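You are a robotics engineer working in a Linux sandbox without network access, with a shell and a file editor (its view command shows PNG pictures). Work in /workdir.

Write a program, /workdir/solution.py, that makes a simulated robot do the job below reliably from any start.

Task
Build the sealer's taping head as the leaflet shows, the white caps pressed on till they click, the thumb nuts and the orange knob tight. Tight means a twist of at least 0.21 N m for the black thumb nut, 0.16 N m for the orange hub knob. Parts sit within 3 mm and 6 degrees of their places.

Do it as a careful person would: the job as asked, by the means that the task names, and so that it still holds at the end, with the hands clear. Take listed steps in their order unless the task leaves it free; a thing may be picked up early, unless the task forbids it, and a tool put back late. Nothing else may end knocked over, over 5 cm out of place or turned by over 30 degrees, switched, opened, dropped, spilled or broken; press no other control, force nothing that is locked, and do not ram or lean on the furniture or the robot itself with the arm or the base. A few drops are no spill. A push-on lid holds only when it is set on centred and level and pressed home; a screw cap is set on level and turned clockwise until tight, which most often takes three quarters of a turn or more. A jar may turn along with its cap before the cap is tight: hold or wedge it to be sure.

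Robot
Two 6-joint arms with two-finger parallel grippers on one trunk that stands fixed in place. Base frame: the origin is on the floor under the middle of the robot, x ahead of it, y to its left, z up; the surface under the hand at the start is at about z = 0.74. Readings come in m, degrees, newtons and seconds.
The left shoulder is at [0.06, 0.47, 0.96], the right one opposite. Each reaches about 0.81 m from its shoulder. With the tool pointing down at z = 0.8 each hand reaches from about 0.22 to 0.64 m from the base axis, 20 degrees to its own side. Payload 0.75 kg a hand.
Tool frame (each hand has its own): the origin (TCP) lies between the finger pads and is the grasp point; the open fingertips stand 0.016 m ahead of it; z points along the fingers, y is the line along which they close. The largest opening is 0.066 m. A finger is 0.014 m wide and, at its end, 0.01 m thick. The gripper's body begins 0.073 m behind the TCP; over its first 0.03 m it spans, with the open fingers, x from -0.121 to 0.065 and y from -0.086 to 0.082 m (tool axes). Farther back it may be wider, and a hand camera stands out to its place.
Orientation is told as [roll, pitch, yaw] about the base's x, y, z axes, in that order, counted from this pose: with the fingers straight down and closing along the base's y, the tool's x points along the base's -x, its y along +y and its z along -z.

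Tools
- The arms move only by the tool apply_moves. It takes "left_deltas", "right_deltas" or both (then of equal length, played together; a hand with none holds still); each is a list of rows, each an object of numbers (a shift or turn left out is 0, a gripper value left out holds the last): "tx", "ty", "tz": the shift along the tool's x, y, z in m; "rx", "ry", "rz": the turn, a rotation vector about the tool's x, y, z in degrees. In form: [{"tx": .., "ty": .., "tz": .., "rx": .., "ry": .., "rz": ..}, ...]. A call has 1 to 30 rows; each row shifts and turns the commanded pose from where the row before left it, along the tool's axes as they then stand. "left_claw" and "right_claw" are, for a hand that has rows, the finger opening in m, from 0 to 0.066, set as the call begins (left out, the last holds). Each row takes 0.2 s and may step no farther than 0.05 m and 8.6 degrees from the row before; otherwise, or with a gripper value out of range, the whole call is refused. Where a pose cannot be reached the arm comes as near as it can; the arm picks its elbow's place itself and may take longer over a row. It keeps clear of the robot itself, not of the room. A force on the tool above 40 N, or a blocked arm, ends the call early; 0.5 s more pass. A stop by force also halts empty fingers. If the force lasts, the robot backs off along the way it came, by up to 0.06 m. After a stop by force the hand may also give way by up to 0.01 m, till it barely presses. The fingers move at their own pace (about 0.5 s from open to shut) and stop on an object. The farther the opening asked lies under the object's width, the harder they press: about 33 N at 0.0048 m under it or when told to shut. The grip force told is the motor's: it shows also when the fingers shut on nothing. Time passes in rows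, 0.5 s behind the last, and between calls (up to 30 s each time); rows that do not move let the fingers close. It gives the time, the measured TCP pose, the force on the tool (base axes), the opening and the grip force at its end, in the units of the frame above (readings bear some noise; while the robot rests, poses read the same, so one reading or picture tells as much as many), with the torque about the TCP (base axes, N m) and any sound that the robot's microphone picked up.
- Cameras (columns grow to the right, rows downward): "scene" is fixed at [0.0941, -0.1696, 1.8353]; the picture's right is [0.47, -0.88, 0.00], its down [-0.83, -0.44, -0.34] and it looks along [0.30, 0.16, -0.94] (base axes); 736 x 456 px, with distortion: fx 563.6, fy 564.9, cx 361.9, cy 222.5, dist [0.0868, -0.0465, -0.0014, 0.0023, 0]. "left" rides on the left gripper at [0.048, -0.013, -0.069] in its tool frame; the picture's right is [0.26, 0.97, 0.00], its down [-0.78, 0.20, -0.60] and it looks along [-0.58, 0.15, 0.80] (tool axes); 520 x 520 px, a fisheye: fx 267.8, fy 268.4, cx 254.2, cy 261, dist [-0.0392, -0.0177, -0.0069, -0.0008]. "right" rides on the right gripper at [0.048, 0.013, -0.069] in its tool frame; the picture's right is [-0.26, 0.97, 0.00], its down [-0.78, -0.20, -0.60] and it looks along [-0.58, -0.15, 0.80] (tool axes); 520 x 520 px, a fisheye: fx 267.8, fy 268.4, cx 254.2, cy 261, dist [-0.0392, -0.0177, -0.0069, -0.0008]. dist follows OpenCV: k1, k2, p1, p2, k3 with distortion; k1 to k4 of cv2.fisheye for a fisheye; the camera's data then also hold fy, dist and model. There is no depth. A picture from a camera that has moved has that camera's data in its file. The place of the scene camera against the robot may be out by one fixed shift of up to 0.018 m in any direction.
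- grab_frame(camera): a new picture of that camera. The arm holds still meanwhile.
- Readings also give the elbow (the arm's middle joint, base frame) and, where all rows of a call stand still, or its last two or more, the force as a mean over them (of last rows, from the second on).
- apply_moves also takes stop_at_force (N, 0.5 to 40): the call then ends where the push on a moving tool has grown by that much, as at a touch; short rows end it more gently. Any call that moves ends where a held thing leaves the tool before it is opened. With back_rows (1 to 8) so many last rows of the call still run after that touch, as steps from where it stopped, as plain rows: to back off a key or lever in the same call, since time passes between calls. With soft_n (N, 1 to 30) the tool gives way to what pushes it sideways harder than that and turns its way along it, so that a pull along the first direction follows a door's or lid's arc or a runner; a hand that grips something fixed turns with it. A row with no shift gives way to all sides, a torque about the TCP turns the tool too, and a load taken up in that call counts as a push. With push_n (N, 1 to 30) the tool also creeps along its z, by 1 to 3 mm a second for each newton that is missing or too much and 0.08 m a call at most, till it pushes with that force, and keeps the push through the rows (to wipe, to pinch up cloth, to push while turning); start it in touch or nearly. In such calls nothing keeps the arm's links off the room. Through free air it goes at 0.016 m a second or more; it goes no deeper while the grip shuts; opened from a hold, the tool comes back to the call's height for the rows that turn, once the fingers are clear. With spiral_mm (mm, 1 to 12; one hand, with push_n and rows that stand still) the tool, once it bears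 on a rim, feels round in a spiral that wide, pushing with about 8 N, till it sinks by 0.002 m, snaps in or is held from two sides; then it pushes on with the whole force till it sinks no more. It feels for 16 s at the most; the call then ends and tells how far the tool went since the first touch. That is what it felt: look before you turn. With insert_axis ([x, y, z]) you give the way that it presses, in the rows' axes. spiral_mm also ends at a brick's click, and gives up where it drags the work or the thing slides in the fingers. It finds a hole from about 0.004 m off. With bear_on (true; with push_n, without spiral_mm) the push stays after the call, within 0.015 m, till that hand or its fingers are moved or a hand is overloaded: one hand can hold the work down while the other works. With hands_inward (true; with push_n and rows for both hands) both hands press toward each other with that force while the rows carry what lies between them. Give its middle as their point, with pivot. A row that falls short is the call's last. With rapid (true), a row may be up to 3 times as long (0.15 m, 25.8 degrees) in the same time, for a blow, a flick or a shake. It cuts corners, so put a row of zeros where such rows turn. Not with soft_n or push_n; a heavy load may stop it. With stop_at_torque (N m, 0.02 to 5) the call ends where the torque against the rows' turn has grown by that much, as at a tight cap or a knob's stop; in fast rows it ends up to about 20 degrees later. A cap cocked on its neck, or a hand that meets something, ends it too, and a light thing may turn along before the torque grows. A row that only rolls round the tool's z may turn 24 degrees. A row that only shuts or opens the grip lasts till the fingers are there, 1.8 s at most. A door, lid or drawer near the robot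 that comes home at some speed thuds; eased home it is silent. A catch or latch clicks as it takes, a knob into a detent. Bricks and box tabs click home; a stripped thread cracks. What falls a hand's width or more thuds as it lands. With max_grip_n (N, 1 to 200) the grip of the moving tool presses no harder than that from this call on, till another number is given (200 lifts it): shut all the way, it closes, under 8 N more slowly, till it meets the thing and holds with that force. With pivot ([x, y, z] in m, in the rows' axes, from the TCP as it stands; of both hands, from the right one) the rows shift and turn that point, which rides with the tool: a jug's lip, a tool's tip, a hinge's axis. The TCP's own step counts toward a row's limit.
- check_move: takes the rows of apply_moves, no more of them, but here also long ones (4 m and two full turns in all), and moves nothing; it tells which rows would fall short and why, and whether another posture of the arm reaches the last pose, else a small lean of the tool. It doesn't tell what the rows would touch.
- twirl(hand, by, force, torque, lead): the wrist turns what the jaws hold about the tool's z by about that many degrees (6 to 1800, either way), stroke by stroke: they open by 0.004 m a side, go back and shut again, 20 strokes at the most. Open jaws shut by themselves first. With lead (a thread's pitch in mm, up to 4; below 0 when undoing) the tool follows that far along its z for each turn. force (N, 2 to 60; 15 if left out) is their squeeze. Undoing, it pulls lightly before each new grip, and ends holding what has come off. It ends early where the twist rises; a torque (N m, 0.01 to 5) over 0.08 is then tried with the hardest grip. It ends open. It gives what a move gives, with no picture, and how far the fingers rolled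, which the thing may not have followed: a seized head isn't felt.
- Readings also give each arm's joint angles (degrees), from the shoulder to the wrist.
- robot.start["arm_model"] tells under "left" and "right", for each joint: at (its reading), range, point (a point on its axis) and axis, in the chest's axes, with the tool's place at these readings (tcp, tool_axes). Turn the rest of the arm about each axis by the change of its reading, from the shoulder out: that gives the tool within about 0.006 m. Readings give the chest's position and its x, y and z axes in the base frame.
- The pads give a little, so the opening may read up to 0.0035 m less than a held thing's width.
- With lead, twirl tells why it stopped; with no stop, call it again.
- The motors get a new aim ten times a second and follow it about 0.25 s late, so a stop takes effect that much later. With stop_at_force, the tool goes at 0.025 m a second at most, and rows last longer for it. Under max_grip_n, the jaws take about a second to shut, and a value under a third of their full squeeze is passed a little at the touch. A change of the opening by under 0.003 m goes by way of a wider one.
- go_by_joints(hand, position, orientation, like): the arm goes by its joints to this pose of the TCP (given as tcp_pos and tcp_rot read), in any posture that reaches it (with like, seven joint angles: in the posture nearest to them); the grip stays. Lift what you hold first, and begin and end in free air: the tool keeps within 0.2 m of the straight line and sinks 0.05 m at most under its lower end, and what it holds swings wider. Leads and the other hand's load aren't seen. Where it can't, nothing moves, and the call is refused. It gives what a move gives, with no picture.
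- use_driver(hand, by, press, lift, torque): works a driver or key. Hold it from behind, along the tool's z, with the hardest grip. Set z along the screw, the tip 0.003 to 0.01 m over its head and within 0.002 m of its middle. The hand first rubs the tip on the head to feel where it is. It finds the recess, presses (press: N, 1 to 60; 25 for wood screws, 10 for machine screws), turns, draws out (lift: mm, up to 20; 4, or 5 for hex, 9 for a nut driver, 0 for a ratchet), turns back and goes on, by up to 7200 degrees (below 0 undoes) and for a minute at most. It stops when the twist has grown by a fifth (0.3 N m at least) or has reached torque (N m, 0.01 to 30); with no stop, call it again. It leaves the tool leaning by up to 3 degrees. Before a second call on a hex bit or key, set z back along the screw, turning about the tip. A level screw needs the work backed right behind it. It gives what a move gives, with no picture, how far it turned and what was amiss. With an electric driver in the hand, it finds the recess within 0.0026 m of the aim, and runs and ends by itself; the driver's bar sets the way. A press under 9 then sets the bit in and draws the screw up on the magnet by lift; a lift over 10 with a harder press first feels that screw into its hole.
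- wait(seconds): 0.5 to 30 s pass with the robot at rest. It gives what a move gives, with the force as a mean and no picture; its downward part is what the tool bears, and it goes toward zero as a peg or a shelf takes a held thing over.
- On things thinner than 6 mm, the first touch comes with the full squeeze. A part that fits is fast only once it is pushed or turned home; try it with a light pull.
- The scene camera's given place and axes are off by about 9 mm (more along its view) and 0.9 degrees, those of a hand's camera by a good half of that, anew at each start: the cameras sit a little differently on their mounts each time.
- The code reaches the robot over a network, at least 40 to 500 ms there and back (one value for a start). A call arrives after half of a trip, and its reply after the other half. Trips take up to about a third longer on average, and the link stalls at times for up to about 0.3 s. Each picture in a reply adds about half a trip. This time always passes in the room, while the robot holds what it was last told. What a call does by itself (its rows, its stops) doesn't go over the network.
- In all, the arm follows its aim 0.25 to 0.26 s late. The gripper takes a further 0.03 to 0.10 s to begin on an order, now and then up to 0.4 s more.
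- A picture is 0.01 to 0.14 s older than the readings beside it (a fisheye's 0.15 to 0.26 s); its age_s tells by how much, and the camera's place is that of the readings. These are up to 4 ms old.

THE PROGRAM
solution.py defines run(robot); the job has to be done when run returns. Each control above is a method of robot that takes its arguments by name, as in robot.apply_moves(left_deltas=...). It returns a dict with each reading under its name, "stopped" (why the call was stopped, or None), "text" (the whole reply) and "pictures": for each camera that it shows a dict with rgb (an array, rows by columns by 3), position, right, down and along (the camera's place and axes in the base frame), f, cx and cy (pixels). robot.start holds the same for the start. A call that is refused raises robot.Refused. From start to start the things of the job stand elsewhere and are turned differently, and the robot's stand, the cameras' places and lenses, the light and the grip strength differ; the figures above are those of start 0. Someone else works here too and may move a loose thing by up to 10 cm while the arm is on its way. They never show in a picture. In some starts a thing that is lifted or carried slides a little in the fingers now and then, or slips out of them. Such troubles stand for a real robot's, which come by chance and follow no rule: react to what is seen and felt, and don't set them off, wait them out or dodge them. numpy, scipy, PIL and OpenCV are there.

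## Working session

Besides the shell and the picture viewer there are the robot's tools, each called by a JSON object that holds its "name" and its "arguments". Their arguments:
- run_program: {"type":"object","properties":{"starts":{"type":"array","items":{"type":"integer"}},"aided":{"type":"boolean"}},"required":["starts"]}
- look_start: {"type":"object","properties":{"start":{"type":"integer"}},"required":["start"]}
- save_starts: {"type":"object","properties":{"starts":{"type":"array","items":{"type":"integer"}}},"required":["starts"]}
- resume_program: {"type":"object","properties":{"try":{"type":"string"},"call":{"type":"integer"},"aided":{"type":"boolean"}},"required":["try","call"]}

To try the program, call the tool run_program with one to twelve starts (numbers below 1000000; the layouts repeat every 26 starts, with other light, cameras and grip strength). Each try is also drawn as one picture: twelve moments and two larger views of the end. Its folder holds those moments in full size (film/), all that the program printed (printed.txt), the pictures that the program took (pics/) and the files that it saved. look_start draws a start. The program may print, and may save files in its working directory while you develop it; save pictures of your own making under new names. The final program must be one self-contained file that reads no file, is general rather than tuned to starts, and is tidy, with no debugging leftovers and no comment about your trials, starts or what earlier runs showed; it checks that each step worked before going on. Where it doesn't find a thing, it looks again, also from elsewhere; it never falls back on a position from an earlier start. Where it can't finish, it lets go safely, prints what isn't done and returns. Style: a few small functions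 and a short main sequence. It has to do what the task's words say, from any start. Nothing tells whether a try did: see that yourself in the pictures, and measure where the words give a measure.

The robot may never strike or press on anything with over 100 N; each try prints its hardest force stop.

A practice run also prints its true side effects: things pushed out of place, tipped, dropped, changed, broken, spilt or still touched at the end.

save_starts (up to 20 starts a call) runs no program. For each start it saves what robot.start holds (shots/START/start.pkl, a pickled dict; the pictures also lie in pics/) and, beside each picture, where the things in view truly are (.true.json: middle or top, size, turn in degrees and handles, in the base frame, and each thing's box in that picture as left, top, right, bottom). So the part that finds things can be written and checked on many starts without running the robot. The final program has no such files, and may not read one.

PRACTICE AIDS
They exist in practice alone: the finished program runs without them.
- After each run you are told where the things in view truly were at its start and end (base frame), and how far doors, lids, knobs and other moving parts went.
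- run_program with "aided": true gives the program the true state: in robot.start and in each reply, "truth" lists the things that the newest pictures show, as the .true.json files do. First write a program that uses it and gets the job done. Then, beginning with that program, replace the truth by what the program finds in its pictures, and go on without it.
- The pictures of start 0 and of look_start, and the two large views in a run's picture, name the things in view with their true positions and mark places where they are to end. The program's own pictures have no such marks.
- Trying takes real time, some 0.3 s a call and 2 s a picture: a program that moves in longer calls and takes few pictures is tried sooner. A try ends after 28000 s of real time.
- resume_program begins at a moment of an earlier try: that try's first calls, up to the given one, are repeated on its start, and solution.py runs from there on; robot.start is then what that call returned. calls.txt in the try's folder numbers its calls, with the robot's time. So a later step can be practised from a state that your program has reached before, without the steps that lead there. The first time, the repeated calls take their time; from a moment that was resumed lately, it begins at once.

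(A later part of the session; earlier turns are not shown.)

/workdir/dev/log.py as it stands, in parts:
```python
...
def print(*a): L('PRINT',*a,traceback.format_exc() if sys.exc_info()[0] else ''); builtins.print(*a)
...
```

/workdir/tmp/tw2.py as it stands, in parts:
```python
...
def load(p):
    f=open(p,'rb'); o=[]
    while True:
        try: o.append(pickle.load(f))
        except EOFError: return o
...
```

View /workdir/runs/034_start1040/film.png

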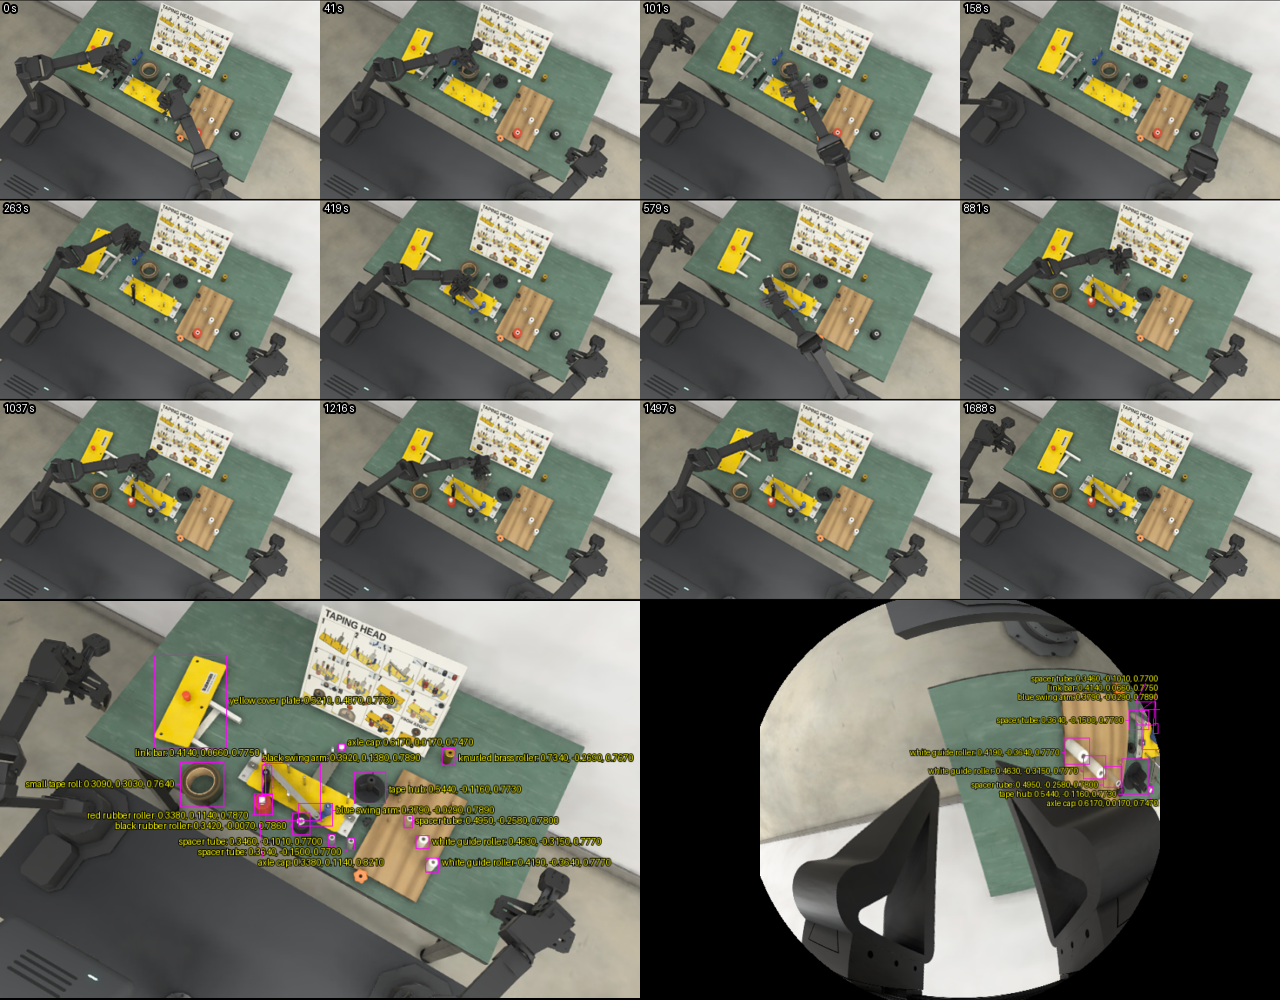

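```bash
cd /workdir && cat src/i_bench.py src/g_plan.py
```

```text
# ---------------------------------------------------------------- the bench and what lies on it

# Poses of the left hand (x, y, z, yaw, tilt; the right one's are their mirror images) that show the plate and the table.
PLATE_VIEWS = [(330, 90, 960, 0, 0), (400, 0, 960, -45, 20), (430, 140, 930, -90, 0), (400, 200, 920, -60, 35),
               (420, 60, 930, 20, 25), (520, 90, 960, -20, 20), (330, 260, 960, 0, 0)]
TABLE_VIEWS = [(520, 260, 960, 0, 5), (640, 240, 960, -20, 30), (660, 420, 960, 0, 22), (660, 600, 960, 0, 22),
               (520, 600, 960, 0, 0), (520, 430, 960, 0, 0), (330, 430, 960, 0, 0), (330, 600, 960, 0, 0)]
# Poses round a place (beyond it and to its left, as seen from the shoulder, and yaw) that show it from several sides.
ROUND_VIEWS = [(-40, 0, 0), (-140, 70, -25), (-30, 110, -55), (-140, -70, 25), (-30, -110, 55)]


def view_pose(arm, x, y, z, yaw, tilt):
    side = np.sign(SHOULDER[arm.side][1])
    return pose((x, side * y, z), turn('z', side * yaw) @ turn('y', -tilt) @ DOWN)


class Seat:
    """A part's place on its hosts, and how far it slides down its post to get there."""

    def __init__(self, kind, hosts, xyz, entry, yaw=0):
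        self.kind, self.hosts, self.entry, self.local = kind, hosts, entry, pose(xyz, turn('z', yaw))
        self.part, self.done, self.presses = Thing(kind, self.T), False, 0
        self.part.loose = False

    @property
    def T(self):
        if self.kind != 'link':
            return self.hosts[0].T @ self.local
        left, right = (put(host.T, (at, 0, 14)) for host, at in zip(self.hosts, (BLACK_PIN_AT, BLUE_PIN_AT)))
        return pose((left + right) / 2, turn('z', np.degrees(np.arctan2(*(left - right)[1::-1]))))

    def yaw_of(self, T):
        return yaw_of(inv(self.T) @ T)


def leaflet_steps(plate):
    """The seats of all parts in the leaflet's order, in stages after each of which the swing arms are set straight."""
    swings = [Seat(kind, [plate], (*at, 16), 55.7, yaw)
              for kind, at, yaw in zip(('black arm', 'blue arm'), PIVOTS, (212, 148))]
    black, blue = ([seat.part] for seat in swings)
    riders = [Seat('link', black + blue, (0, 0, 0), 14.5),
              Seat('red roller', black, (AXLE_AT, 0, 6), 51.6), Seat('black roller', blue, (AXLE_AT, 0, 6), 51.6),
              *(Seat('cap', swing, (AXLE_AT, 0, 58), 7.6) for swing in (black, blue))]
    rest = [*(Seat(f'{colour} roller', [plate], (*at, 16), 55.6) for colour, at in zip(('white', 'brass', 'white'), AXLES)),
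            *(Seat('tube', [plate], (*at, 16), 71.7) for at in POSTS),
            Seat('cover', [plate], (0, 0, 76), 11.7),
            *(Seat('nut', [plate], (*at, 80), 7.7) for at in POSTS),
            Seat('hub', [plate], (*MAST, 16), 75.5), Seat('roll', [plate], (*MAST, 20), 41.2),
            Seat('knob', [plate], (*MAST, 81.6), 9.9)]
    return [swings, riders, rest]


class Bench:
    """The two arms, the scene (all things known, with their poses) and the seats of the parts."""

    def __init__(self, robot):
        readings = dict(robot.start)
        self.arms = [Arm(robot, side, readings) for side in SHOULDER]
        self.scene, self.phantoms, self.stages, self.plate, self.on_table = [], [], [], None, None

    @property
    def seats(self):
        return sum(self.stages, [])

    def terrain(self, *without):
        return Terrain([thing for thing in self.scene if thing not in without])

    def planner(self, thing, without=(), newcomers=()):
        others = [other for other in self.scene if other not in (thing, *without)]
        return Planner(self.arms, Terrain([*others, *newcomers]), thing)

    def spots(self, thing, without=(), keep_clear=()):
        """Free places for the thing on the table, away from the work."""
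        taken = [other for other in self.scene + [seat.part for seat in self.seats] if other not in (thing, *without)]
        return Spots(Terrain(taken), self.on_table, thing, keep_clear)

    def forget(self, thing):
        self.scene = [other for other in self.scene if other is not thing]

    def park(self, arm):
        if length(arm.tool[:3, 3] - arm.home[:3, 3]) > 40:
            arm.travel(arm.home, self.terrain(arm.held))

    def go(self, arm, T, gap=None):
        """Takes an arm to a pose once the other one is out of its way."""
        self.park(self.arms[arm is self.arms[0]])
        arm.travel(T, self.terrain(arm.held), gap)

    def visit(self, arm, viewpoints):
        """Takes the open hand to one viewpoint after the other, leaving out those that it cannot get to."""
        missed = 0
        for T in viewpoints:
            arm.fix, T = np.eye(4), within_reach(arm.side, T)
            try:
                self.go(arm, raised(T, max(self.terrain().lift(T[None], arm.outline(66))[0], 0)), 66)
                yield arm
            except Mishap:
                missed += 1
                if missed == len(viewpoints):
                    raise

    def tour(self, place, arm=None):
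        """Takes a hand, the nearer one unless one is given, to viewpoints round a place."""
        arm, viewpoints = arm or self.arms[int(place[1] < 0)], []
        shoulder = SHOULDER[arm.side][:2]
        bearing = turn('z', np.degrees(np.arctan2(*(place[:2] - shoulder)[::-1])))
        for beyond, left, yaw in ROUND_VIEWS:
            spot = place[:2] + bearing[:2, :2] @ (beyond, left * np.sign(shoulder[1]))
            spot[0] = max(spot[0], 230, 60 + np.sqrt(max(250 ** 2 - (spot - shoulder)[1] ** 2, 0)))
            lean = turn('y', -25 * ramp(length(spot - shoulder), 500, 680))
            viewpoints.append(pose((*spot, 920), bearing @ lean @ turn('z', yaw * np.sign(shoulder[1])) @ DOWN))
        return self.visit(arm, viewpoints)

    def learn_from(self, arm, view):
        """Improves the arm's model, and the plate's place, by a view of the plate."""
        plate = self.plate if arm.model.sightings else first_sight_of_plate(view)
        if plate and view.at(view.clear, view.pixels(put(plate.T, plate.shape.rims[::5, :3]))).mean() > .3:
            information = fit_camera(view, [plate], [], (10, 10, 10, 2, 2, 2), 20)
            if support([plate], [view], [])[0] > .35:
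                self.plate = self.plate or plate
                self.scene = [self.plate]
                arm.model.add_sighting(view.q, inv(plate.T) @ view.T, information)
                calibrate([a.model for a in self.arms if a.model.sightings], self.plate, False)

    def survey(self):
        """Learns both arms' errors and finds the plate and all else on the table."""
        seen = []
        for arm in self.arms:
            arm.jump(joints_of(arm.side, arm.home))
        for arm in self.arms:
            for shift in np.array(((0, 0, 0, 0, 0), (-30, -40, 20, 15, 0), (30, 40, 20, -15, 0))):
                for _ in self.visit(arm, [view_pose(arm, *spot + shift) for spot in PLATE_VIEWS]):
                    seen.append((arm, arm.look()))
                    self.learn_from(*seen[-1])
                if len(arm.model.sightings) > 3:
                    break
            else:
                raise Unfinished('the base plate was not found')
            seen += [(arm, arm.look()) for _ in self.visit(arm, [view_pose(arm, *spot) for spot in TABLE_VIEWS])]
        for arm, view in seen:
            view.T = arm.model.tool(view.q) @ arm.model.mount
        self.stages = leaflet_steps(self.plate)
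        self.on_table = take_stock([view for _, view in seen], self.scene)

    def review(self, views):
        """Forgets the loose things that the views should show and do not, and looks for all that is missing."""
        for thing in [thing for thing in self.scene if thing.loose]:
            near = [view for view in views_of(thing, views) if length(thing.centre - view.eye) < 350]
            score, count = support([thing], near, self.scene, 3) if len(near) > 2 else (1, 0)
            if count > 60 and score < .2:
                self.forget(thing)
        take_stock(views, self.scene, self.on_table, self.phantoms)

    def search_near(self, place):
        self.review([arm.look() for arm in self.tour(place)])

    def search_all(self):
        """Looks over the whole table again, from other places than before."""
        shift = np.random.uniform((-40, -40, 0, -25, 0), (0, 40, 0, 25, 0))
        self.review([arm.look() for arm in self.arms
                     for _ in self.visit(arm, [view_pose(arm, *spot + shift) for spot in PLATE_VIEWS + TABLE_VIEWS])])

    def relocate(self, thing):
        """Forgets a thing and looks for it: round its last place, then all over the table."""
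        self.forget(thing)
        count = sum(other.kind == thing.kind for other in self.scene)
        self.search_near(thing.centre)
        if sum(other.kind == thing.kind for other in self.scene) <= count:
            self.search_all()

    def loose(self, kind):
        """The loose things of a kind; searches for them if none is known."""
        for searches_left in (2, 1, 0):
            things = [thing for thing in self.scene if thing.kind == kind and thing.loose]
            if things:
                return things
            if searches_left:
                self.search_all()
        raise Unfinished(f'no {kind} was found')

    def look_at_work(self, arm):
        """Takes a picture, and measures in it how the hand holds what it holds and where the hand is."""
        view = arm.look()
        if arm.held and not arm.check_grip(view):
            raise Mishap(f'the {arm.held.kind} is not held as it should be')
        start, covers = view.T, [seat.part for seat in self.seats if seat.kind == 'cover' and seat.done]
        fit_camera(view, [self.plate, *covers], self.scene, (2, 2, 2, .3, .3, .3), 5)
        arm.fix = view.T @ inv(start) @ arm.fix
        if arm.held:
            arm.held.T = view.T @ inv(start) @ arm.held.T
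        return view

    def measure_swings(self, views):
        """Finds how far the swing arms, with all that rides on them, are turned on their pivots."""
        for pivot, swing in ((seat, seat.part) for seat in self.stages[0]):
            riders = [seat.part for seat in self.seats if seat.hosts == [swing] and seat.part in self.scene]
            if swing in self.scene and support([swing, *riders], views, self.scene)[1] > 40:
                search_fit([swing, *riders], views, self.scene, (.4, .4, .02, .01, .01, 3), swing.T,
                           [pose(rot=turn('z', yaw)) for yaw in (-12, -9, -6, -3, 3, 6, 9, 12)])
                play = (swing.T - pivot.T)[:2, 3]
                swing.T = pivot.T @ pose(rot=turn('z', pivot.yaw_of(swing.T)))
                swing.T[:2, 3] += unit(play) * min(length(play), .9)
        for seat in self.stages[1]:
            seat.part.T = seat.T


# ---------------------------------------------------------------- planning

def raised(T, height):
    return pose((0, 0, height)) @ T


def yaw_of(T):
    return np.degrees(np.arctan2(T[1, 0], T[0, 0]))


def box(x, y, z, step):
    """Points on the faces of a box with these ranges."""
    points = grid(*(np.linspace(a, b, int(np.ceil((b - a) / step)) + 1) for a, b in (x, y, z))).reshape(-1, 3)
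    return points[((points == points.min(0)) | (points == points.max(0))).any(1)]


BODY = np.vstack([box((-30, 25), (-80, 80), (-110, -73), 13), box((-121, -30), (-26, 26), (-130, -85), 14),
                  box((25, 65), (-24, 24), (-84, -64), 11), box((-33, 33), (-33, 33), (-230, -110), 22)])
FINGER_HULL = np.vstack([
    box((np.interp(z, (-54, -35, 0, 16), (-26, -19, -7, -6)), np.interp(z, (-54, -35, 0, 16), (28, 19, 12, 9))),
        (0, np.interp(z, (-54, -35, 0), (27, 23, 10))), (z, z), 5.1 if z > -20 else 9)
    for z in (16.3, 11, 5, -1, -8, -16, -25, -35, -48, -62)])


def finger_points(gap):
    return np.vstack(both_fingers(FINGER_HULL, gap))


class Terrain:
    """Height maps of the things on the table, widened by several margins."""
    CELL, LOW, SIZE = 2, (60, -900), (470, 900)

    def __init__(self, things):
        self.heights = self.drawn(things)
        self.for_fingers = self.widened(self.heights, (2, 1), (4, 2), (6, 2))
        self.for_body = self.widened(self.heights, (6, 3), (10, 7), (16, 15))

    def cells(self, points):
        row, column = (np.clip((points[..., k] - self.LOW[k]) / self.CELL, 0, self.SIZE[k] - 1).astype(np.int32) for k in (0, 1))
        return row * self.SIZE[1] + column

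    def drawn(self, things):
        heights = np.full(self.SIZE, TABLE, np.float32)
        for thing in things:
            points = put(thing.T, thing.shape.skin).astype(np.float32)
            np.maximum.at(heights.ravel(), self.cells(points), points[:, 2])
        return heights

    def widened(self, heights, *margins):
        discs = (cv2.getStructuringElement(cv2.MORPH_ELLIPSE, (2 * wide // self.CELL + 1,) * 2) for wide, _ in margins)
        return [cv2.dilate(heights, disc) + high for disc, (_, high) in zip(discs, margins)]

    def depths(self, tools, points, *maps):
        """For each stack of maps, each tool pose and each map, how deep the tool's points reach into it."""
        tools = tools.astype(np.float32)
        points = tools[:, :3, :3] @ points.T.astype(np.float32) + tools[:, :3, 3:]
        cells = self.cells(np.swapaxes(points, 1, 2))
        return [np.stack([(layer.take(cells) - points[:, 2]).max(1) for layer in stack], 1) for stack in maps]

    def squeeze(self, maps, itself, tools, points):
        """A cost for each tool pose: none if it keeps the widest margin, infinite if not even the narrowest."""
        depth = np.maximum(*self.depths(tools, points, maps, [itself]))
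        return np.array((np.inf, 1, .3, 0))[(depth <= 0).sum(1)]

    def lift(self, tools, points):
        """How far each tool pose has to rise for its points to pass well over everything, wherever it may stand now."""
        return self.depths(tools, points, [np.maximum(self.for_body[-1], TABLE + 72)])[0][:, 0]

    def height_under(self, points):
        """How far the points have to rise to be above everything."""
        return (self.heights.take(self.cells(points)) - points[:, 2]).max()


# How a kind is held: its width, the places (x, y, z) with how far ahead of the TCP each lies and a cost, the turns
# of the hand about the thing's axis, its greatest slant to that axis, and whether it may be put down at any yaw.
Hold = namedtuple('Hold', 'width places spins slant round')
ALL_ROUND, PAD_X, SIDE_ROOM = range(0, 360, 15), 2, np.array((3.5, 6, 9))


def cylinder_hold(width, top):
    return Hold(width, [(0, 0, top - down, ahead, cost) for down, ahead, cost in (
        (18, 0, 0), (10, 0, .15), (2, 0, .5), (14, 6, .3), (14, 10, .5), (14, 13, .8), (5, 11, 1.2))], ALL_ROUND, 80, True)


def head_hold(width, middle):
    return Hold(width, [(0, 0, middle + up, ahead, cost) for up, ahead, cost in (
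        (0, 6, 0), (0, 9, .15), (0, 12, .5), (2, 12, .8), (-2, 12, .8), (2, 14, 1.3), (-2, 14, 1.3))], ALL_ROUND, 180, True)


ARM_HOLD = Hold(21.8, [(0, 0, 46, 0, 0), (0, 0, 38, 0, .3), (0, 0, 44, 9, .8)], ALL_ROUND, 90, False)
< truncated lines 299-313 >
..."""Tool poses in the thing's frame, and their costs, by way of holding and by spin.

    A small thing on its side may also be pinched askew, to get it out of a tight place."""
    spins, ways = poses((0, 0, 0), about(2, hold.spins)), []
    leans = [(slant, 0) for slant in range(-hold.slant, hold.slant + 1, 5)]
    leans += [(slant, skew) for slant in (-100, -90, -80, 80, 90, 100) for skew in (20, -20) if hold.slant == 180]
    for *place, ahead, cost in hold.places:
        for slant, skew in leans:
            tool = pose((0, 0, 0), turn('y', -slant) @ DOWN @ turn('z', skew)) @ pose((-PAD_X, 0, -ahead))
            ways.append((spins @ pose(place) @ tool if hold.round else pose(place) @ spins @ tool,
                         np.full(len(spins), cost + abs(skew) / 4)))
    return tuple(map(np.array, zip(*ways)))


LIMITS = np.array([(-120, 120), (-90, 69), (34, 170), (-110, 110), (12, 120), (-168, 168)])
WEIGHTS = {'cover': 3.5, 'roll': 3, 'brass roller': 2.4}
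TRUNK_EDGE, TRUNK_PROBES = (170, 825), np.array([(0, 0, 0), (0, 25, -80), (0, -25, -80), (-65, 0, -100), (0, 0, -150)])


def burden(side, q, thing):
    """The torque (N m) that the arm and the thing in its hand put on the shoulder, which lifts about 12.8."""
    places, _, tools = links_of(side, q)
    elbow, wrist, tip, load = (length((p - SHOULDER[side])[..., :2]) / 1000
                               for p in (places[..., 2, :], places[..., 3, :], tools[..., :3, 3], thing.centre))
    return 8.4 * elbow + 9.2 * wrist + 4.65 * tip + WEIGHTS[thing.kind] * load


def strain(arm, tools, thing):
    """A cost for each tool pose that grows near the joints' limits and the trunk, and is infinite beyond them."""
    q = arm.model.joints(tools)
    room = np.minimum(q - LIMITS[:, 0], LIMITS[:, 1] - q)
    cost = np.where(room.min(-1) < 0, np.inf, .7 * (ramp(room, 18, 0) ** 2).sum(-1))
    if thing.kind in WEIGHTS:
        cost += 6 * np.maximum(burden(arm.side, q, thing) - 12, 0) ** 2
    near = np.isfinite(cost) & (tools[:, 0, 3] < 400)
    read = tool_of(arm.side, q[near])
    points = TRUNK_PROBES @ np.swapaxes(read[:, :3, :3], 1, 2) + read[:, None, :3, 3]
    gap = length(np.maximum(points[..., ::2] - TRUNK_EDGE, 0)).min(1)
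    cost[near] += np.where(gap < 75, np.inf, ramp(gap, 95, 75))
    return cost


def grasp_costs(arms, terrain, thing, tools, lift, gaps, wanted=True):
    """For each arm and tool pose round the thing, the cost of coming down to it, and which of the gaps to open to."""
    tilt, skew = np.degrees(np.arccos(np.clip(-tools[..., 2, 2], -1, 1))), abs(tools[..., 2, 1])
    cost = np.where((tilt < 85) & (skew < .3) & wanted, (tilt / 45) ** 2 + 3 * skew, np.inf)
    cost, opening = np.broadcast_to(cost, (len(arms), *tilt.shape)).copy(), np.zeros(tilt.shape)
    for arm, costs in zip(arms, cost):
        for height, weight in ((0, 1), (lift, .25)):
            possible = np.isfinite(costs)
            costs[possible] += weight * strain(arm, raised(tools[possible], height), thing)
        for bad in arm.bad_poses:
            alike = ramp((tools[..., :3, :3] * bad[:3, :3]).sum((-1, -2)), 2.4, 3)
            costs += 1.2 * alike * (length(tools[..., :2, 3] - bad[:2, 3]) < 30)
    itself, gaps = terrain.drawn([thing]), np.array(gaps, float)
    possible = np.isfinite(cost).any(0)
    cost[:, possible] += terrain.squeeze(terrain.for_body, itself + 3, tools[possible], BODY)
    possible = np.isfinite(cost).any(0)
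    fingers = [terrain.squeeze(terrain.for_fingers, itself, tools[possible], finger_points(gap)) for gap in gaps]
    fingers = np.maximum.accumulate(fingers) + (gaps[-1] - gaps[:, None]) / 18
    cost[:, possible] += fingers.min(0)
    opening[possible] = gaps[fingers.argmin(0)]
    return cost, opening


def resting(kind, spot, rot):
    """The pose, turned by rot, in which a thing touches the table at the spot."""
    shape = SHAPES[kind]
    return pose((*spot - (rot @ shape.centre)[:2], TABLE - (shape.rims[:, :3] @ rot[2]).min()), rot)


class Spots:
    """Finds places on the table where a thing has room and the arms get at it, apart from what is to be kept clear."""
    CELL = 2 * Terrain.CELL

    def __init__(self, terrain, on_table, thing, keep_clear=()):
        self.shape = thing.shape
        self.cells = grid(*(np.arange(0, n, 2) * Terrain.CELL + low for n, low in zip(Terrain.SIZE, Terrain.LOW)))
        index = np.clip((self.cells - Volume.LOW[:2]) / Volume.CELL, 0, np.array(on_table.shape) - 1).astype(int)
        on_table = on_table[index[..., 0], index[..., 1]] * (self.cells[..., 0] < Volume.HIGH[0])
        self.edge = self.CELL * cv2.distanceTransform(on_table, cv2.DIST_L2, 3)
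        bare = np.uint8(terrain.heights < TABLE + 1)
        self.room = np.minimum(Terrain.CELL * cv2.distanceTransform(bare, cv2.DIST_L2, 3)[::2, ::2], 50)
        for place in keep_clear:
            self.room = np.minimum(self.room, length(self.cells - np.float32(place[:2])) - 90)

    def least(self, values, footprint):
        """For each cell, the least of the values under the footprint."""
        footprint = np.rint(footprint / self.CELL).astype(int)
        reach = abs(footprint).max()
        kernel = np.zeros((2 * reach + 1,) * 2, np.uint8)
        kernel[tuple((footprint + reach).T)] = 1
        return cv2.erode(values, kernel).ravel()

    def __call__(self, rot):
        """Spots, well apart, for the thing at this turn: most of them near both arms, some near one."""
        footprint = ((self.shape.skin - self.shape.centre) @ rot.T)[:, :2]
        room = self.least(self.room, footprint) * (self.least(self.edge, footprint / 5) > 20)
        cells, spots = self.cells.reshape(-1, 2), []
        cells, room = cells[room > 7], room[room > 7]
        left, right = (length(cells - shoulder[:2]) for shoulder in SHOULDER.values())
        both = np.maximum(left, right)
        for far, weight, count in ((both, 5, 5), (both, 1, 6), (abs(left - 450), 5, 2), (abs(right - 450), 5, 2)):
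            worth = weight * room - far - 3 * np.maximum(290 - cells[:, 0], 0)
            for _ in range(count):
                apart = length(cells[:, None] - np.reshape(spots, (-1, 2))).min(1, initial=np.inf) > 25 + 8 * weight
                spots += [cells[apart][worth[apart].argmax()]] if apart.any() else []
        return spots


def equivalents(thing):
    """The poses that describe the thing as it lies; those of a round thing have their y axis level."""
    T, centre = thing.T, pose(thing.shape.centre)
    if HOLDS[thing.kind].round and abs(T[2, 2]) < .95 and thing.kind != 'knob':
        T = T @ pose(rot=turn('z', np.degrees(np.arctan2(T[2, 1], T[2, 0]))))
    flip = turn('z', 180) if thing.kind == 'link' else UPTURNED if STOCK[thing.kind][1] is CYLINDER else None
    return [T] if flip is None else [T, T @ centre @ pose(rot=flip) @ inv(centre)]


YAWS = [turn('z', yaw) for yaw in range(0, 360, 30)]


def stopovers(thing):
    """Ways to put a thing down and take it anew; later lists lead to earlier ones.

    Each is its turn at rest, with the turns and heights at which it may be let go for that and their costs."""
    hold, upness = HOLDS[thing.kind], thing.T[2, 2]
    stops = [[(yaw, [(yaw, 0, 0)]) for yaw in YAWS[:1 if hold.round else None]]]
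    if 60 < hold.slant < 180 and abs(upness) < .9:
        lying = LYING if hold.round else levelled(thing.T)
        stops.append([(yaw @ lying, [(yaw @ lying, 0, 0)]) for yaw in YAWS])
    if hold.slant == 180 and upness < .9:
        stops.append([(UPRIGHT, [(yaw @ turn('y', 20), 2, 1) for yaw in YAWS])])
        stops.append([(yaw @ LYING, [(yaw @ turn('y', angle), drop, cost) for angle, drop, cost in (
            (90, 0, 0), (100, 1, .3), (107, 3, 1.3))]) for yaw in YAWS])
        stops += [[(UPTURNED, [(UPTURNED, 0, 0)])]] * int(upness < -.7)
    return stops


# One pick and place, or with no opening a drag: the thing's pose before, the tool's pose in its frame, and its pose after.
Move = namedtuple('Move', 'cost arm thing source grasp opening target final')


class Planner:
    """Finds the cheapest ways to pick a thing up and put it elsewhere."""

    def __init__(self, arms, terrain, thing):
        self.arms, self.terrain, self.thing, self.hold = arms, terrain, thing, HOLDS[thing.kind]
        self.grasps, self.costs = grasps_of(self.hold)
        spins = np.array(self.hold.spins)
        self.costs += 3 * (spins % 60 != 30) * (thing.kind == 'knob')
        self.costs += 1.5 * np.cos(np.radians(spins)) ** 2 * (self.hold is ARM_HOLD)
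        self.sources = [(T, *self.taking(T)) for T in equivalents(thing)]
        self.effort = min(source[1].min() for source in self.sources)
        possible = np.isfinite([source[1] for source in self.sources]).any(0)
        self.at_hand = possible.any(2, keepdims=True) if self.hold.round else possible

    def costs_at(self, T, lift, side_room, wanted):
        gaps = self.hold.width + 2 * side_room
        return grasp_costs(self.arms, self.terrain, Thing(self.thing.kind, T), T @ self.grasps, lift, gaps, wanted)

    def taking(self, T, wanted=True):
        cost, opening = self.costs_at(T, 30, SIDE_ROOM, wanted)
        return cost + self.costs, opening

    def leaving(self, T, lift, extra, wanted=True, spins=1):
        """The cost of letting go at the pose for each grasp; for a round thing that of the best spin, and that spin.

        The hand is to have room for so many spins in a row, clockwise, and for a knob's lobes at any of them."""
        cost = self.costs_at(T, lift, SIDE_ROOM[:1] + 2 * (self.thing.kind == 'knob'), wanted)[0] + extra
        cost = np.mean([np.roll(cost, k, -1) for k in range(spins)], 0)
        return (cost.min(2, keepdims=True), cost.argmin(2)) if self.hold.round else (cost, None)

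    def cheapest(self, ends):
        moves = [Move(np.inf, None, self.thing, *[None] * 5)]
        for source, cost, opening in self.sources:
            for target, final, onward, spins in ends:
                arm, way, k = index = np.unravel_index(np.argmin(cost + onward), cost.shape)
                yaw = 0 if spins is None else self.hold.spins[spins[arm, way]] - self.hold.spins[k]
                moves.append(Move((cost + onward)[index], self.arms[arm], self.thing, source, self.grasps[way, k],
                                  opening[way, k], target @ pose(rot=turn('z', yaw)), final))
        return min(moves, key=lambda move: move.cost)

    def onto(self, goal, entry, spots):
        """The first move on the way to the goal, by way of the spots where need be.

        Entry is how far the thing slides down a post there; it may be let go a little before it is down."""
        spins = 4 if self.thing.kind in SCREWS else 1
        ends = [(raised(goal, drop), True, *self.leaving(raised(goal, drop), entry + 25 - drop, drop / 12, spins=spins))
                for drop in (0, 12, 24) if drop <= max(entry - 15, 0)]
        levels = stopovers(self.thing)
        for stops in levels if np.isfinite(self.effort) else ():
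            onward = np.min([end[2] for end in ends], 0)
            if np.isinf(onward.min()) or self.cheapest(ends).cost < max(onward.min() + 2.5, 4):
                break
            for rest, ways in stops:
                for spot in spots(rest):
                    rest_cost = (self.taking(resting(self.thing.kind, spot, rest), np.isfinite(onward))[0] + onward).min() + 2
                    for rot, drop, cost in ways if np.isfinite(rest_cost) else ():
                        target = raised(resting(self.thing.kind, spot, rot), drop)
                        wanted = self.at_hand | (stops is not levels[-1])
                        ends.append((target, False, *self.leaving(target, 20, rest_cost + cost, wanted)))
        return self.cheapest(ends)

    def away(self, spots):
        """A move to one of the spots, upright if that is easy."""
        rests = [(UPRIGHT, 0)] * self.hold.round
        if not self.hold.round or self.thing.T[2, 2] < .95:
            rests += [(yaw @ levelled(self.thing.T), 1) for yaw in YAWS]
        targets = [(resting(self.thing.kind, spot, rot), cost + k / 10)
                   for rot, cost in rests for k, spot in enumerate(spots(rot))]
        return self.cheapest([(T, False, *self.leaving(T, 20, cost, self.at_hand)) for T, cost in targets])

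    def drag(self):
        """A move of the shut fingertips, pressed on the thing's top, that takes it to where it can be grasped."""
        kind, T, moves = self.thing.kind, self.thing.T, [self.cheapest([])]
        skin = put(T, self.thing.shape.skin)
        tools = touching(skin[skin[:, 2] > skin[:, 2].max() - 1].mean(0) + (0, 0, 3), 60)
        for way in (distance * yaw[:, 0] for distance in (30, 45) for yaw in YAWS):
            shifts = [pose(part * way) for part in np.linspace(0, 1, 4)]
            bumps = [self.terrain.height_under(put(shift, skin)) for shift in shifts]
            if max(bumps[1:]) > 2:
                continue
            cost = Planner(self.arms, self.terrain, Thing(kind, shifts[-1] @ T)).effort + np.mean(
                [grasp_costs(self.arms, self.terrain, Thing(kind, shift @ T), shift @ tools, 30, [0])[0] for shift in shifts], 0)
            arm, k = np.unravel_index(cost.argmin(), cost.shape)
            moves.append(Move(cost.min(), self.arms[arm], self.thing, T, inv(T) @ tools[k], 0, shifts[-1] @ T, False))
        return min(moves, key=lambda move: move.cost)


def touching(place, slant):
    """Tool poses, up to this slant, in which the lowest edge of the shut fingertips is at the place."""
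    tools = grasps_of(Hold(0, [(0, 0, 0, 0, 0)], ALL_ROUND, slant, True))[0].reshape(-1, 4, 4)
    for tool in tools:
        tips = put(tool, finger_points(0))
        tool[:3, 3] += place - tips[tips[:, 2] < tips[:, 2].min() + 1].mean(0)
    return tools


def best_pose(arms, terrain, thing, tools, gap):
    """The arm, and the one of these tool poses, with which a thing is best gripped or touched where it is."""
    cost = grasp_costs(arms, terrain, thing, tools, 30, [gap])[0]
    if np.isinf(cost.min()):
        raise Mishap(f'the hands cannot get at the {thing.kind}')
    arm, *k = np.unravel_index(cost.argmin(), cost.shape)
    return arms[arm], tools[tuple(k)]


def best_stroke(arms, terrain, screw, hold, gap):
    """The arm, its first tool pose and the angle of the strokes in which a screw is best turned clockwise."""
    grasps, extra = grasps_of(hold)
    cost = grasp_costs(arms, terrain, screw, raised(screw.T @ grasps, -1), 25, [gap])[0] + extra
    counts = np.arange(1, 15)[:, None, None, None]
    cost = np.cumsum([np.roll(cost, k, -1) for k in range(len(counts))], 0) / counts + 12 / np.maximum(counts - 1.5, .01)
    if np.isinf(cost[2:].min()):
        raise Unfinished(f'the hands cannot turn the {screw.kind}')
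    last, arm, way, k = np.unravel_index(cost.argmin(), cost.shape)
    return arms[arm], screw.T @ grasps[way, k], hold.spins[last]
```

```bash
cd /workdir && python3 - <<'E'
import cv2,numpy as np,json,glob,os
r='runs/034_start1040/pics/'
fs=sorted(glob.glob(r+'*.png'),key=lambda f:int(os.path.basename(f).split('_')[0]))
for f in fs:
    n=int(os.path.basename(f).split('_')[0])
    if n>=430:
        j=json.load(open(f[:-4]+'.json')); print(n,os.path.basename(f)[-9:-4],np.round(np.array(j['position'])*1000),np.round(j['along'],2),end=' | ')
ns=[540,542,544,546,548,550,552,569,571,573,575,577]
ims=[]
for n in ns:
    im=cv2.resize(cv2.imread(r+f'{n}_left.png'),(390,390)); cv2.putText(im,str(n),(5,20),0,.6,(0,255,255),2); ims.append(im)
cv2.imwrite('tmp/m0.png',np.vstack([np.hstack(ims[i:i+4]) for i in range(0,12,4)]))
E
echo; awk '$1>=470 && $1<=580' runs/034_start1040/calls.txt | awk '{printf "%s:%s:%s ", $1,$2,substr($4,1,5)}'
```

```text
431 _left [494. 257. 984.] [ 0.45 -0.52 -0.72] | 433 _left [614. 247. 970.] [ 0.34 -0.76 -0.55] | 435 _left [394. 103. 988.] [ 0.64 -0.05 -0.77] | 438 _left [452.  -2. 984.] [ 0.72  0.12 -0.69] | 441 _left [612.  50. 922.] [-0.09 -0.16 -0.98] | 445 _left [506.  97. 969.] [ 0.74 -0.46 -0.5 ] | 447 _left [501. 217. 980.] [ 0.47 -0.58 -0.67] | 449 _left [607. 209. 969.] [ 0.32 -0.8  -0.51] | 451 _left [396.  70. 987.] [ 0.68 -0.12 -0.72] | 453 _left [436. -29. 979.] [ 0.76  0.06 -0.65] | 456 _left [557.  96. 865.] [ 0.61 -0.76 -0.21] | 458 _left [558.  96. 828.] [ 0.62 -0.76 -0.21] | 477 _left [512. 130. 972.] [ 0.73 -0.39 -0.56] | 479 _left [499. 252. 983.] [ 0.46 -0.53 -0.72] | 481 _left [614. 245. 970.] [ 0.33 -0.77 -0.55] | 484 _left [397. 100. 988.] [ 0.65 -0.05 -0.76] | 486 _left [450.  -4. 983.] [ 0.72  0.11 -0.68] | 488 _left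 [555.  98. 859.] [ 0.61 -0.76 -0.22] | 490 _left [556.  97. 825.] [ 0.61 -0.76 -0.22] | 503 _left [512. 129. 973.] [ 0.73 -0.4  -0.56] | 505 _left [497. 253. 984.] [ 0.46 -0.52 -0.72] | 507 _left [613. 244. 971.] [ 0.34 -0.77 -0.55] | 510 _left [396. 101. 987.] [ 0.64 -0.06 -0.76] | 512 _left [452.  -6. 982.] [ 0.72  0.11 -0.68] | 514 _left [420. 312. 945.] [ 0.04  0.08 -1.  ] | 516 _left [324. 348. 990.] [ 0.59 -0.13 -0.8 ] | 518 _left [266. 471. 986.] [ 0.51 -0.36 -0.78] | 520 _left [403. 483. 988.] [ 0.27 -0.57 -0.78] | 522 _left [207. 298. 991.] [ 0.56  0.13 -0.82] | 524 _left [304. 198. 990.] [ 0.41  0.39 -0.82] | 526 _left [555.  98. 865.] [ 0.61 -0.76 -0.22] | 528 _left [555.  96. 821.] [ 0.61 -0.76 -0.23] | 540 _left [514. 127. 970.] [ 0.73 -0.4  -0.56] | 542 _left [500. 252. 986.] [ 0.47 -0.53 -0.71] | 544 _left [614. 244. 971.] [ 0.34 -0.77 -0.55] | 546 _left [398.  98. 987.] [ 0.65 -0.07 -0.76] | 548 _left [448.  -4. 983.] [ 0.72  0.12 -0.68] | 550 _left [558.  97. 854.] [ 0.62 -0.77 -0.15] | 552 _left [559.  97. 815.] [ 0.62 -0.77 -0.14] | 569 _left [518. 126. 974.] [ 0.73 -0.41 -0.55] | 571 _left [498. 250. 981.] [ 0.47 -0.53 -0.71] | 573 _left [613. 244. 971.] [ 0.34 -0.77 -0.54] | 575 _left [401.  96. 985.] [ 0.66 -0.07 -0.75] | 577 _left [452.  -5. 982.] [ 0.73  0.11 -0.67] | 579 _left [561.  96. 853.] [ 0.62 -0.77 -0.13] | 581 _left [563.  95. 820.] [ 0.63 -0.77 -0.13] | 600 _left [518. 124. 971.] [ 0.74 -0.4  -0.55] | 602 _left [504. 249. 983.] [ 0.47 -0.53 -0.7 ] | 604 _left [615. 241. 970.] [ 0.34 -0.77 -0.53] | 606 _left [403.  97. 986.] [ 0.66 -0.06 -0.75] | 608 _left [456.  -7. 980.] [ 0.73  0.11 -0.67] | 610 _left [563.  95. 861.] [ 0.62 -0.77 -0.12] | 612 _left [561.  94. 821.] [ 0.63 -0.77 -0.12] | 629 _left [518. 125. 970.] [ 0.74 -0.4  -0.55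] | 631 _left [500. 250. 983.] [ 0.47 -0.54 -0.7 ] | 633 _left [614. 243. 968.] [ 0.34 -0.77 -0.54] | 635 _left [404.  96. 986.] [ 0.66 -0.07 -0.75] | 637 _left [454.  -5. 982.] [ 0.73  0.11 -0.67] | 639 _left [563.  94. 857.] [ 0.63 -0.77 -0.13] | 641 _left [560.  92. 820.] [ 0.62 -0.77 -0.13] | 657 _left [521. 124. 969.] [ 0.74 -0.4  -0.54] | 659 _left [502. 248. 981.] [ 0.47 -0.53 -0.71] | 661 _left [616. 245. 970.] [ 0.35 -0.77 -0.53] | 663 _left [403.  95. 987.] [ 0.66 -0.07 -0.75] | 665 _left [454.  -6. 981.] [ 0.73  0.1  -0.67] | 667 _left [562.  96. 851.] [ 0.62 -0.77 -0.14] | 669 _left [565.  93. 817.] [ 0.62 -0.77 -0.14] | 684 _left [518. 123. 970.] [ 0.74 -0.41 -0.54] | 687 _left [503. 248. 982.] [ 0.48 -0.53 -0.7 ] | 689 _left [614. 241. 968.] [ 0.35 -0.77 -0.53] | 691 _left [406.  95. 988.] [ 0.66 -0.07 -0.75] | 693 _left [456.  -7. 979.] [ 0.74  0.1  -0.67] | 696 _left [564.  98. 846.] [ 0.64 -0.77 -0.05] | 698 _left [566.  94. 813.] [ 0.64 -0.77 -0.04] | 708 _left [519. 122. 970.] [ 0.74 -0.41 -0.53] | 710 _left [502. 249. 982.] [ 0.47 -0.54 -0.7 ] | 712 _left [617. 241. 969.] [ 0.34 -0.78 -0.53] | 714 _left [408.  95. 986.] [ 0.67 -0.07 -0.74] | 716 _left [458.  -6. 981.] [ 0.74  0.11 -0.67] | 720 _left [568.  94. 857.] [ 0.63 -0.78 -0.03] | 722 _left [566.  96. 810.] [ 0.63 -0.77 -0.05] | 731 _left [522. 120. 971.] [ 0.74 -0.41 -0.53] | 733 _left [509. 245. 979.] [ 0.49 -0.54 -0.69] | 735 _left [616. 242. 972.] [ 0.35 -0.78 -0.52] | 737 _left [406.  92. 986.] [ 0.66 -0.08 -0.74] | 739 _left [456.  -8. 981.] [ 0.74  0.11 -0.66] | 742 _left [563.  99. 847.] [ 0.63 -0.77 -0.06] | 744 _left [564.  96. 806.] [ 0.64 -0.77 -0.05] | 752 _left [520. 126. 968.] [ 0.74 -0.41 -0.53] | 754 _left [503. 247. 982.] [ 0.48 -0.53 -0.7 ] | 757 _left [616. 241. 968.] [ 0.35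 -0.78 -0.53] | 759 _left [407.  93. 987.] [ 0.67 -0.08 -0.74] | 761 _left [456.  -7. 977.] [ 0.74  0.11 -0.67] | 
470:1131.3:grab_ 471:1135.7:apply 472:1136.0:grab_ 473:1147.2:apply 474:1147.5:grab_ 475:1150.0:apply 476:1150.4:grab_ 477:1152.5:apply 478:1154.3:apply 479:1155.6:apply 480:1156.9:apply 481:1158.5:apply 482:1160.0:apply 483:1164.3:apply 484:1166.5:apply 485:1168.0:apply 486:1172.7:apply 487:1173.1:grab_ 488:1177.4:apply 489:1177.7:grab_ 490:1182.2:apply 491:1182.6:grab_ 492:1188.7:apply 493:1189.0:grab_ 494:1193.5:apply 495:1193.9:grab_ 496:1204.7:apply 497:1205.1:grab_ 498:1207.3:apply 499:1207.7:grab_ 500:1209.8:apply 501:1211.5:apply 502:1213.1:apply 503:1214.4:apply 504:1215.7:apply 505:1216.9:apply 506:1218.2:apply 507:1219.5:apply 508:1220.7:apply 509:1222.0:apply 510:1223.2:apply 511:1227.5:apply 512:1229.8:apply 513:1231.3:apply 514:1236.2:apply 515:1236.5:grab_ 516:1240.9:apply 517:1241.2:grab_ 518:1245.7:apply 519:1246.1:grab_ 520:1252.2:apply 521:1252.5:grab_ 522:1257.1:apply 523:1257.4:grab_ 524:1268.5:apply 525:1268.8:grab_ 526:1271.1:apply 527:1271.4:grab_ 528:1273.5:apply 529:1275.4:apply 530:1277.2:apply 531:1278.9:apply 532:1280.6:apply 533:1281.8:apply 534:1283.1:apply 535:1284.4:apply 536:1285.6:apply 537:1286.9:apply 538:1288.2:apply 539:1289.4:apply 540:1290.7:apply 541:1295.0:apply 542:1297.2:apply 543:1298.7:apply 544:1304.0:apply 545:1304.4:grab_ 546:1308.7:apply 547:1309.0:grab_ 548:1313.5:apply 549:1313.8:grab_ 550:1319.9:apply 551:1320.3:grab_ 552:1324.8:apply 553:1325.1:grab_ 554:1335.3:apply 555:1335.7:grab_ 556:1338.1:apply 557:1338.5:grab_ 558:1340.5:apply 559:1342.2:apply 560:1343.9:apply 561:1345.1:apply 562:1346.4:apply 563:1347.7:apply 564:1348.9:apply 565:1350.4:apply 566:1351.7:apply 567:1353.1:apply 568:1354.4:apply 569:1358.6:apply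 570:1360.9:apply 571:1362.6:apply 572:1367.5:apply 573:1367.8:grab_ 574:1372.1:apply 575:1372.5:grab_ 576:1377.0:apply 577:1377.3:grab_ 578:1383.4:apply 579:1383.8:grab_ 580:1388.3:apply 
```

View /workdir/tmp/m0.png

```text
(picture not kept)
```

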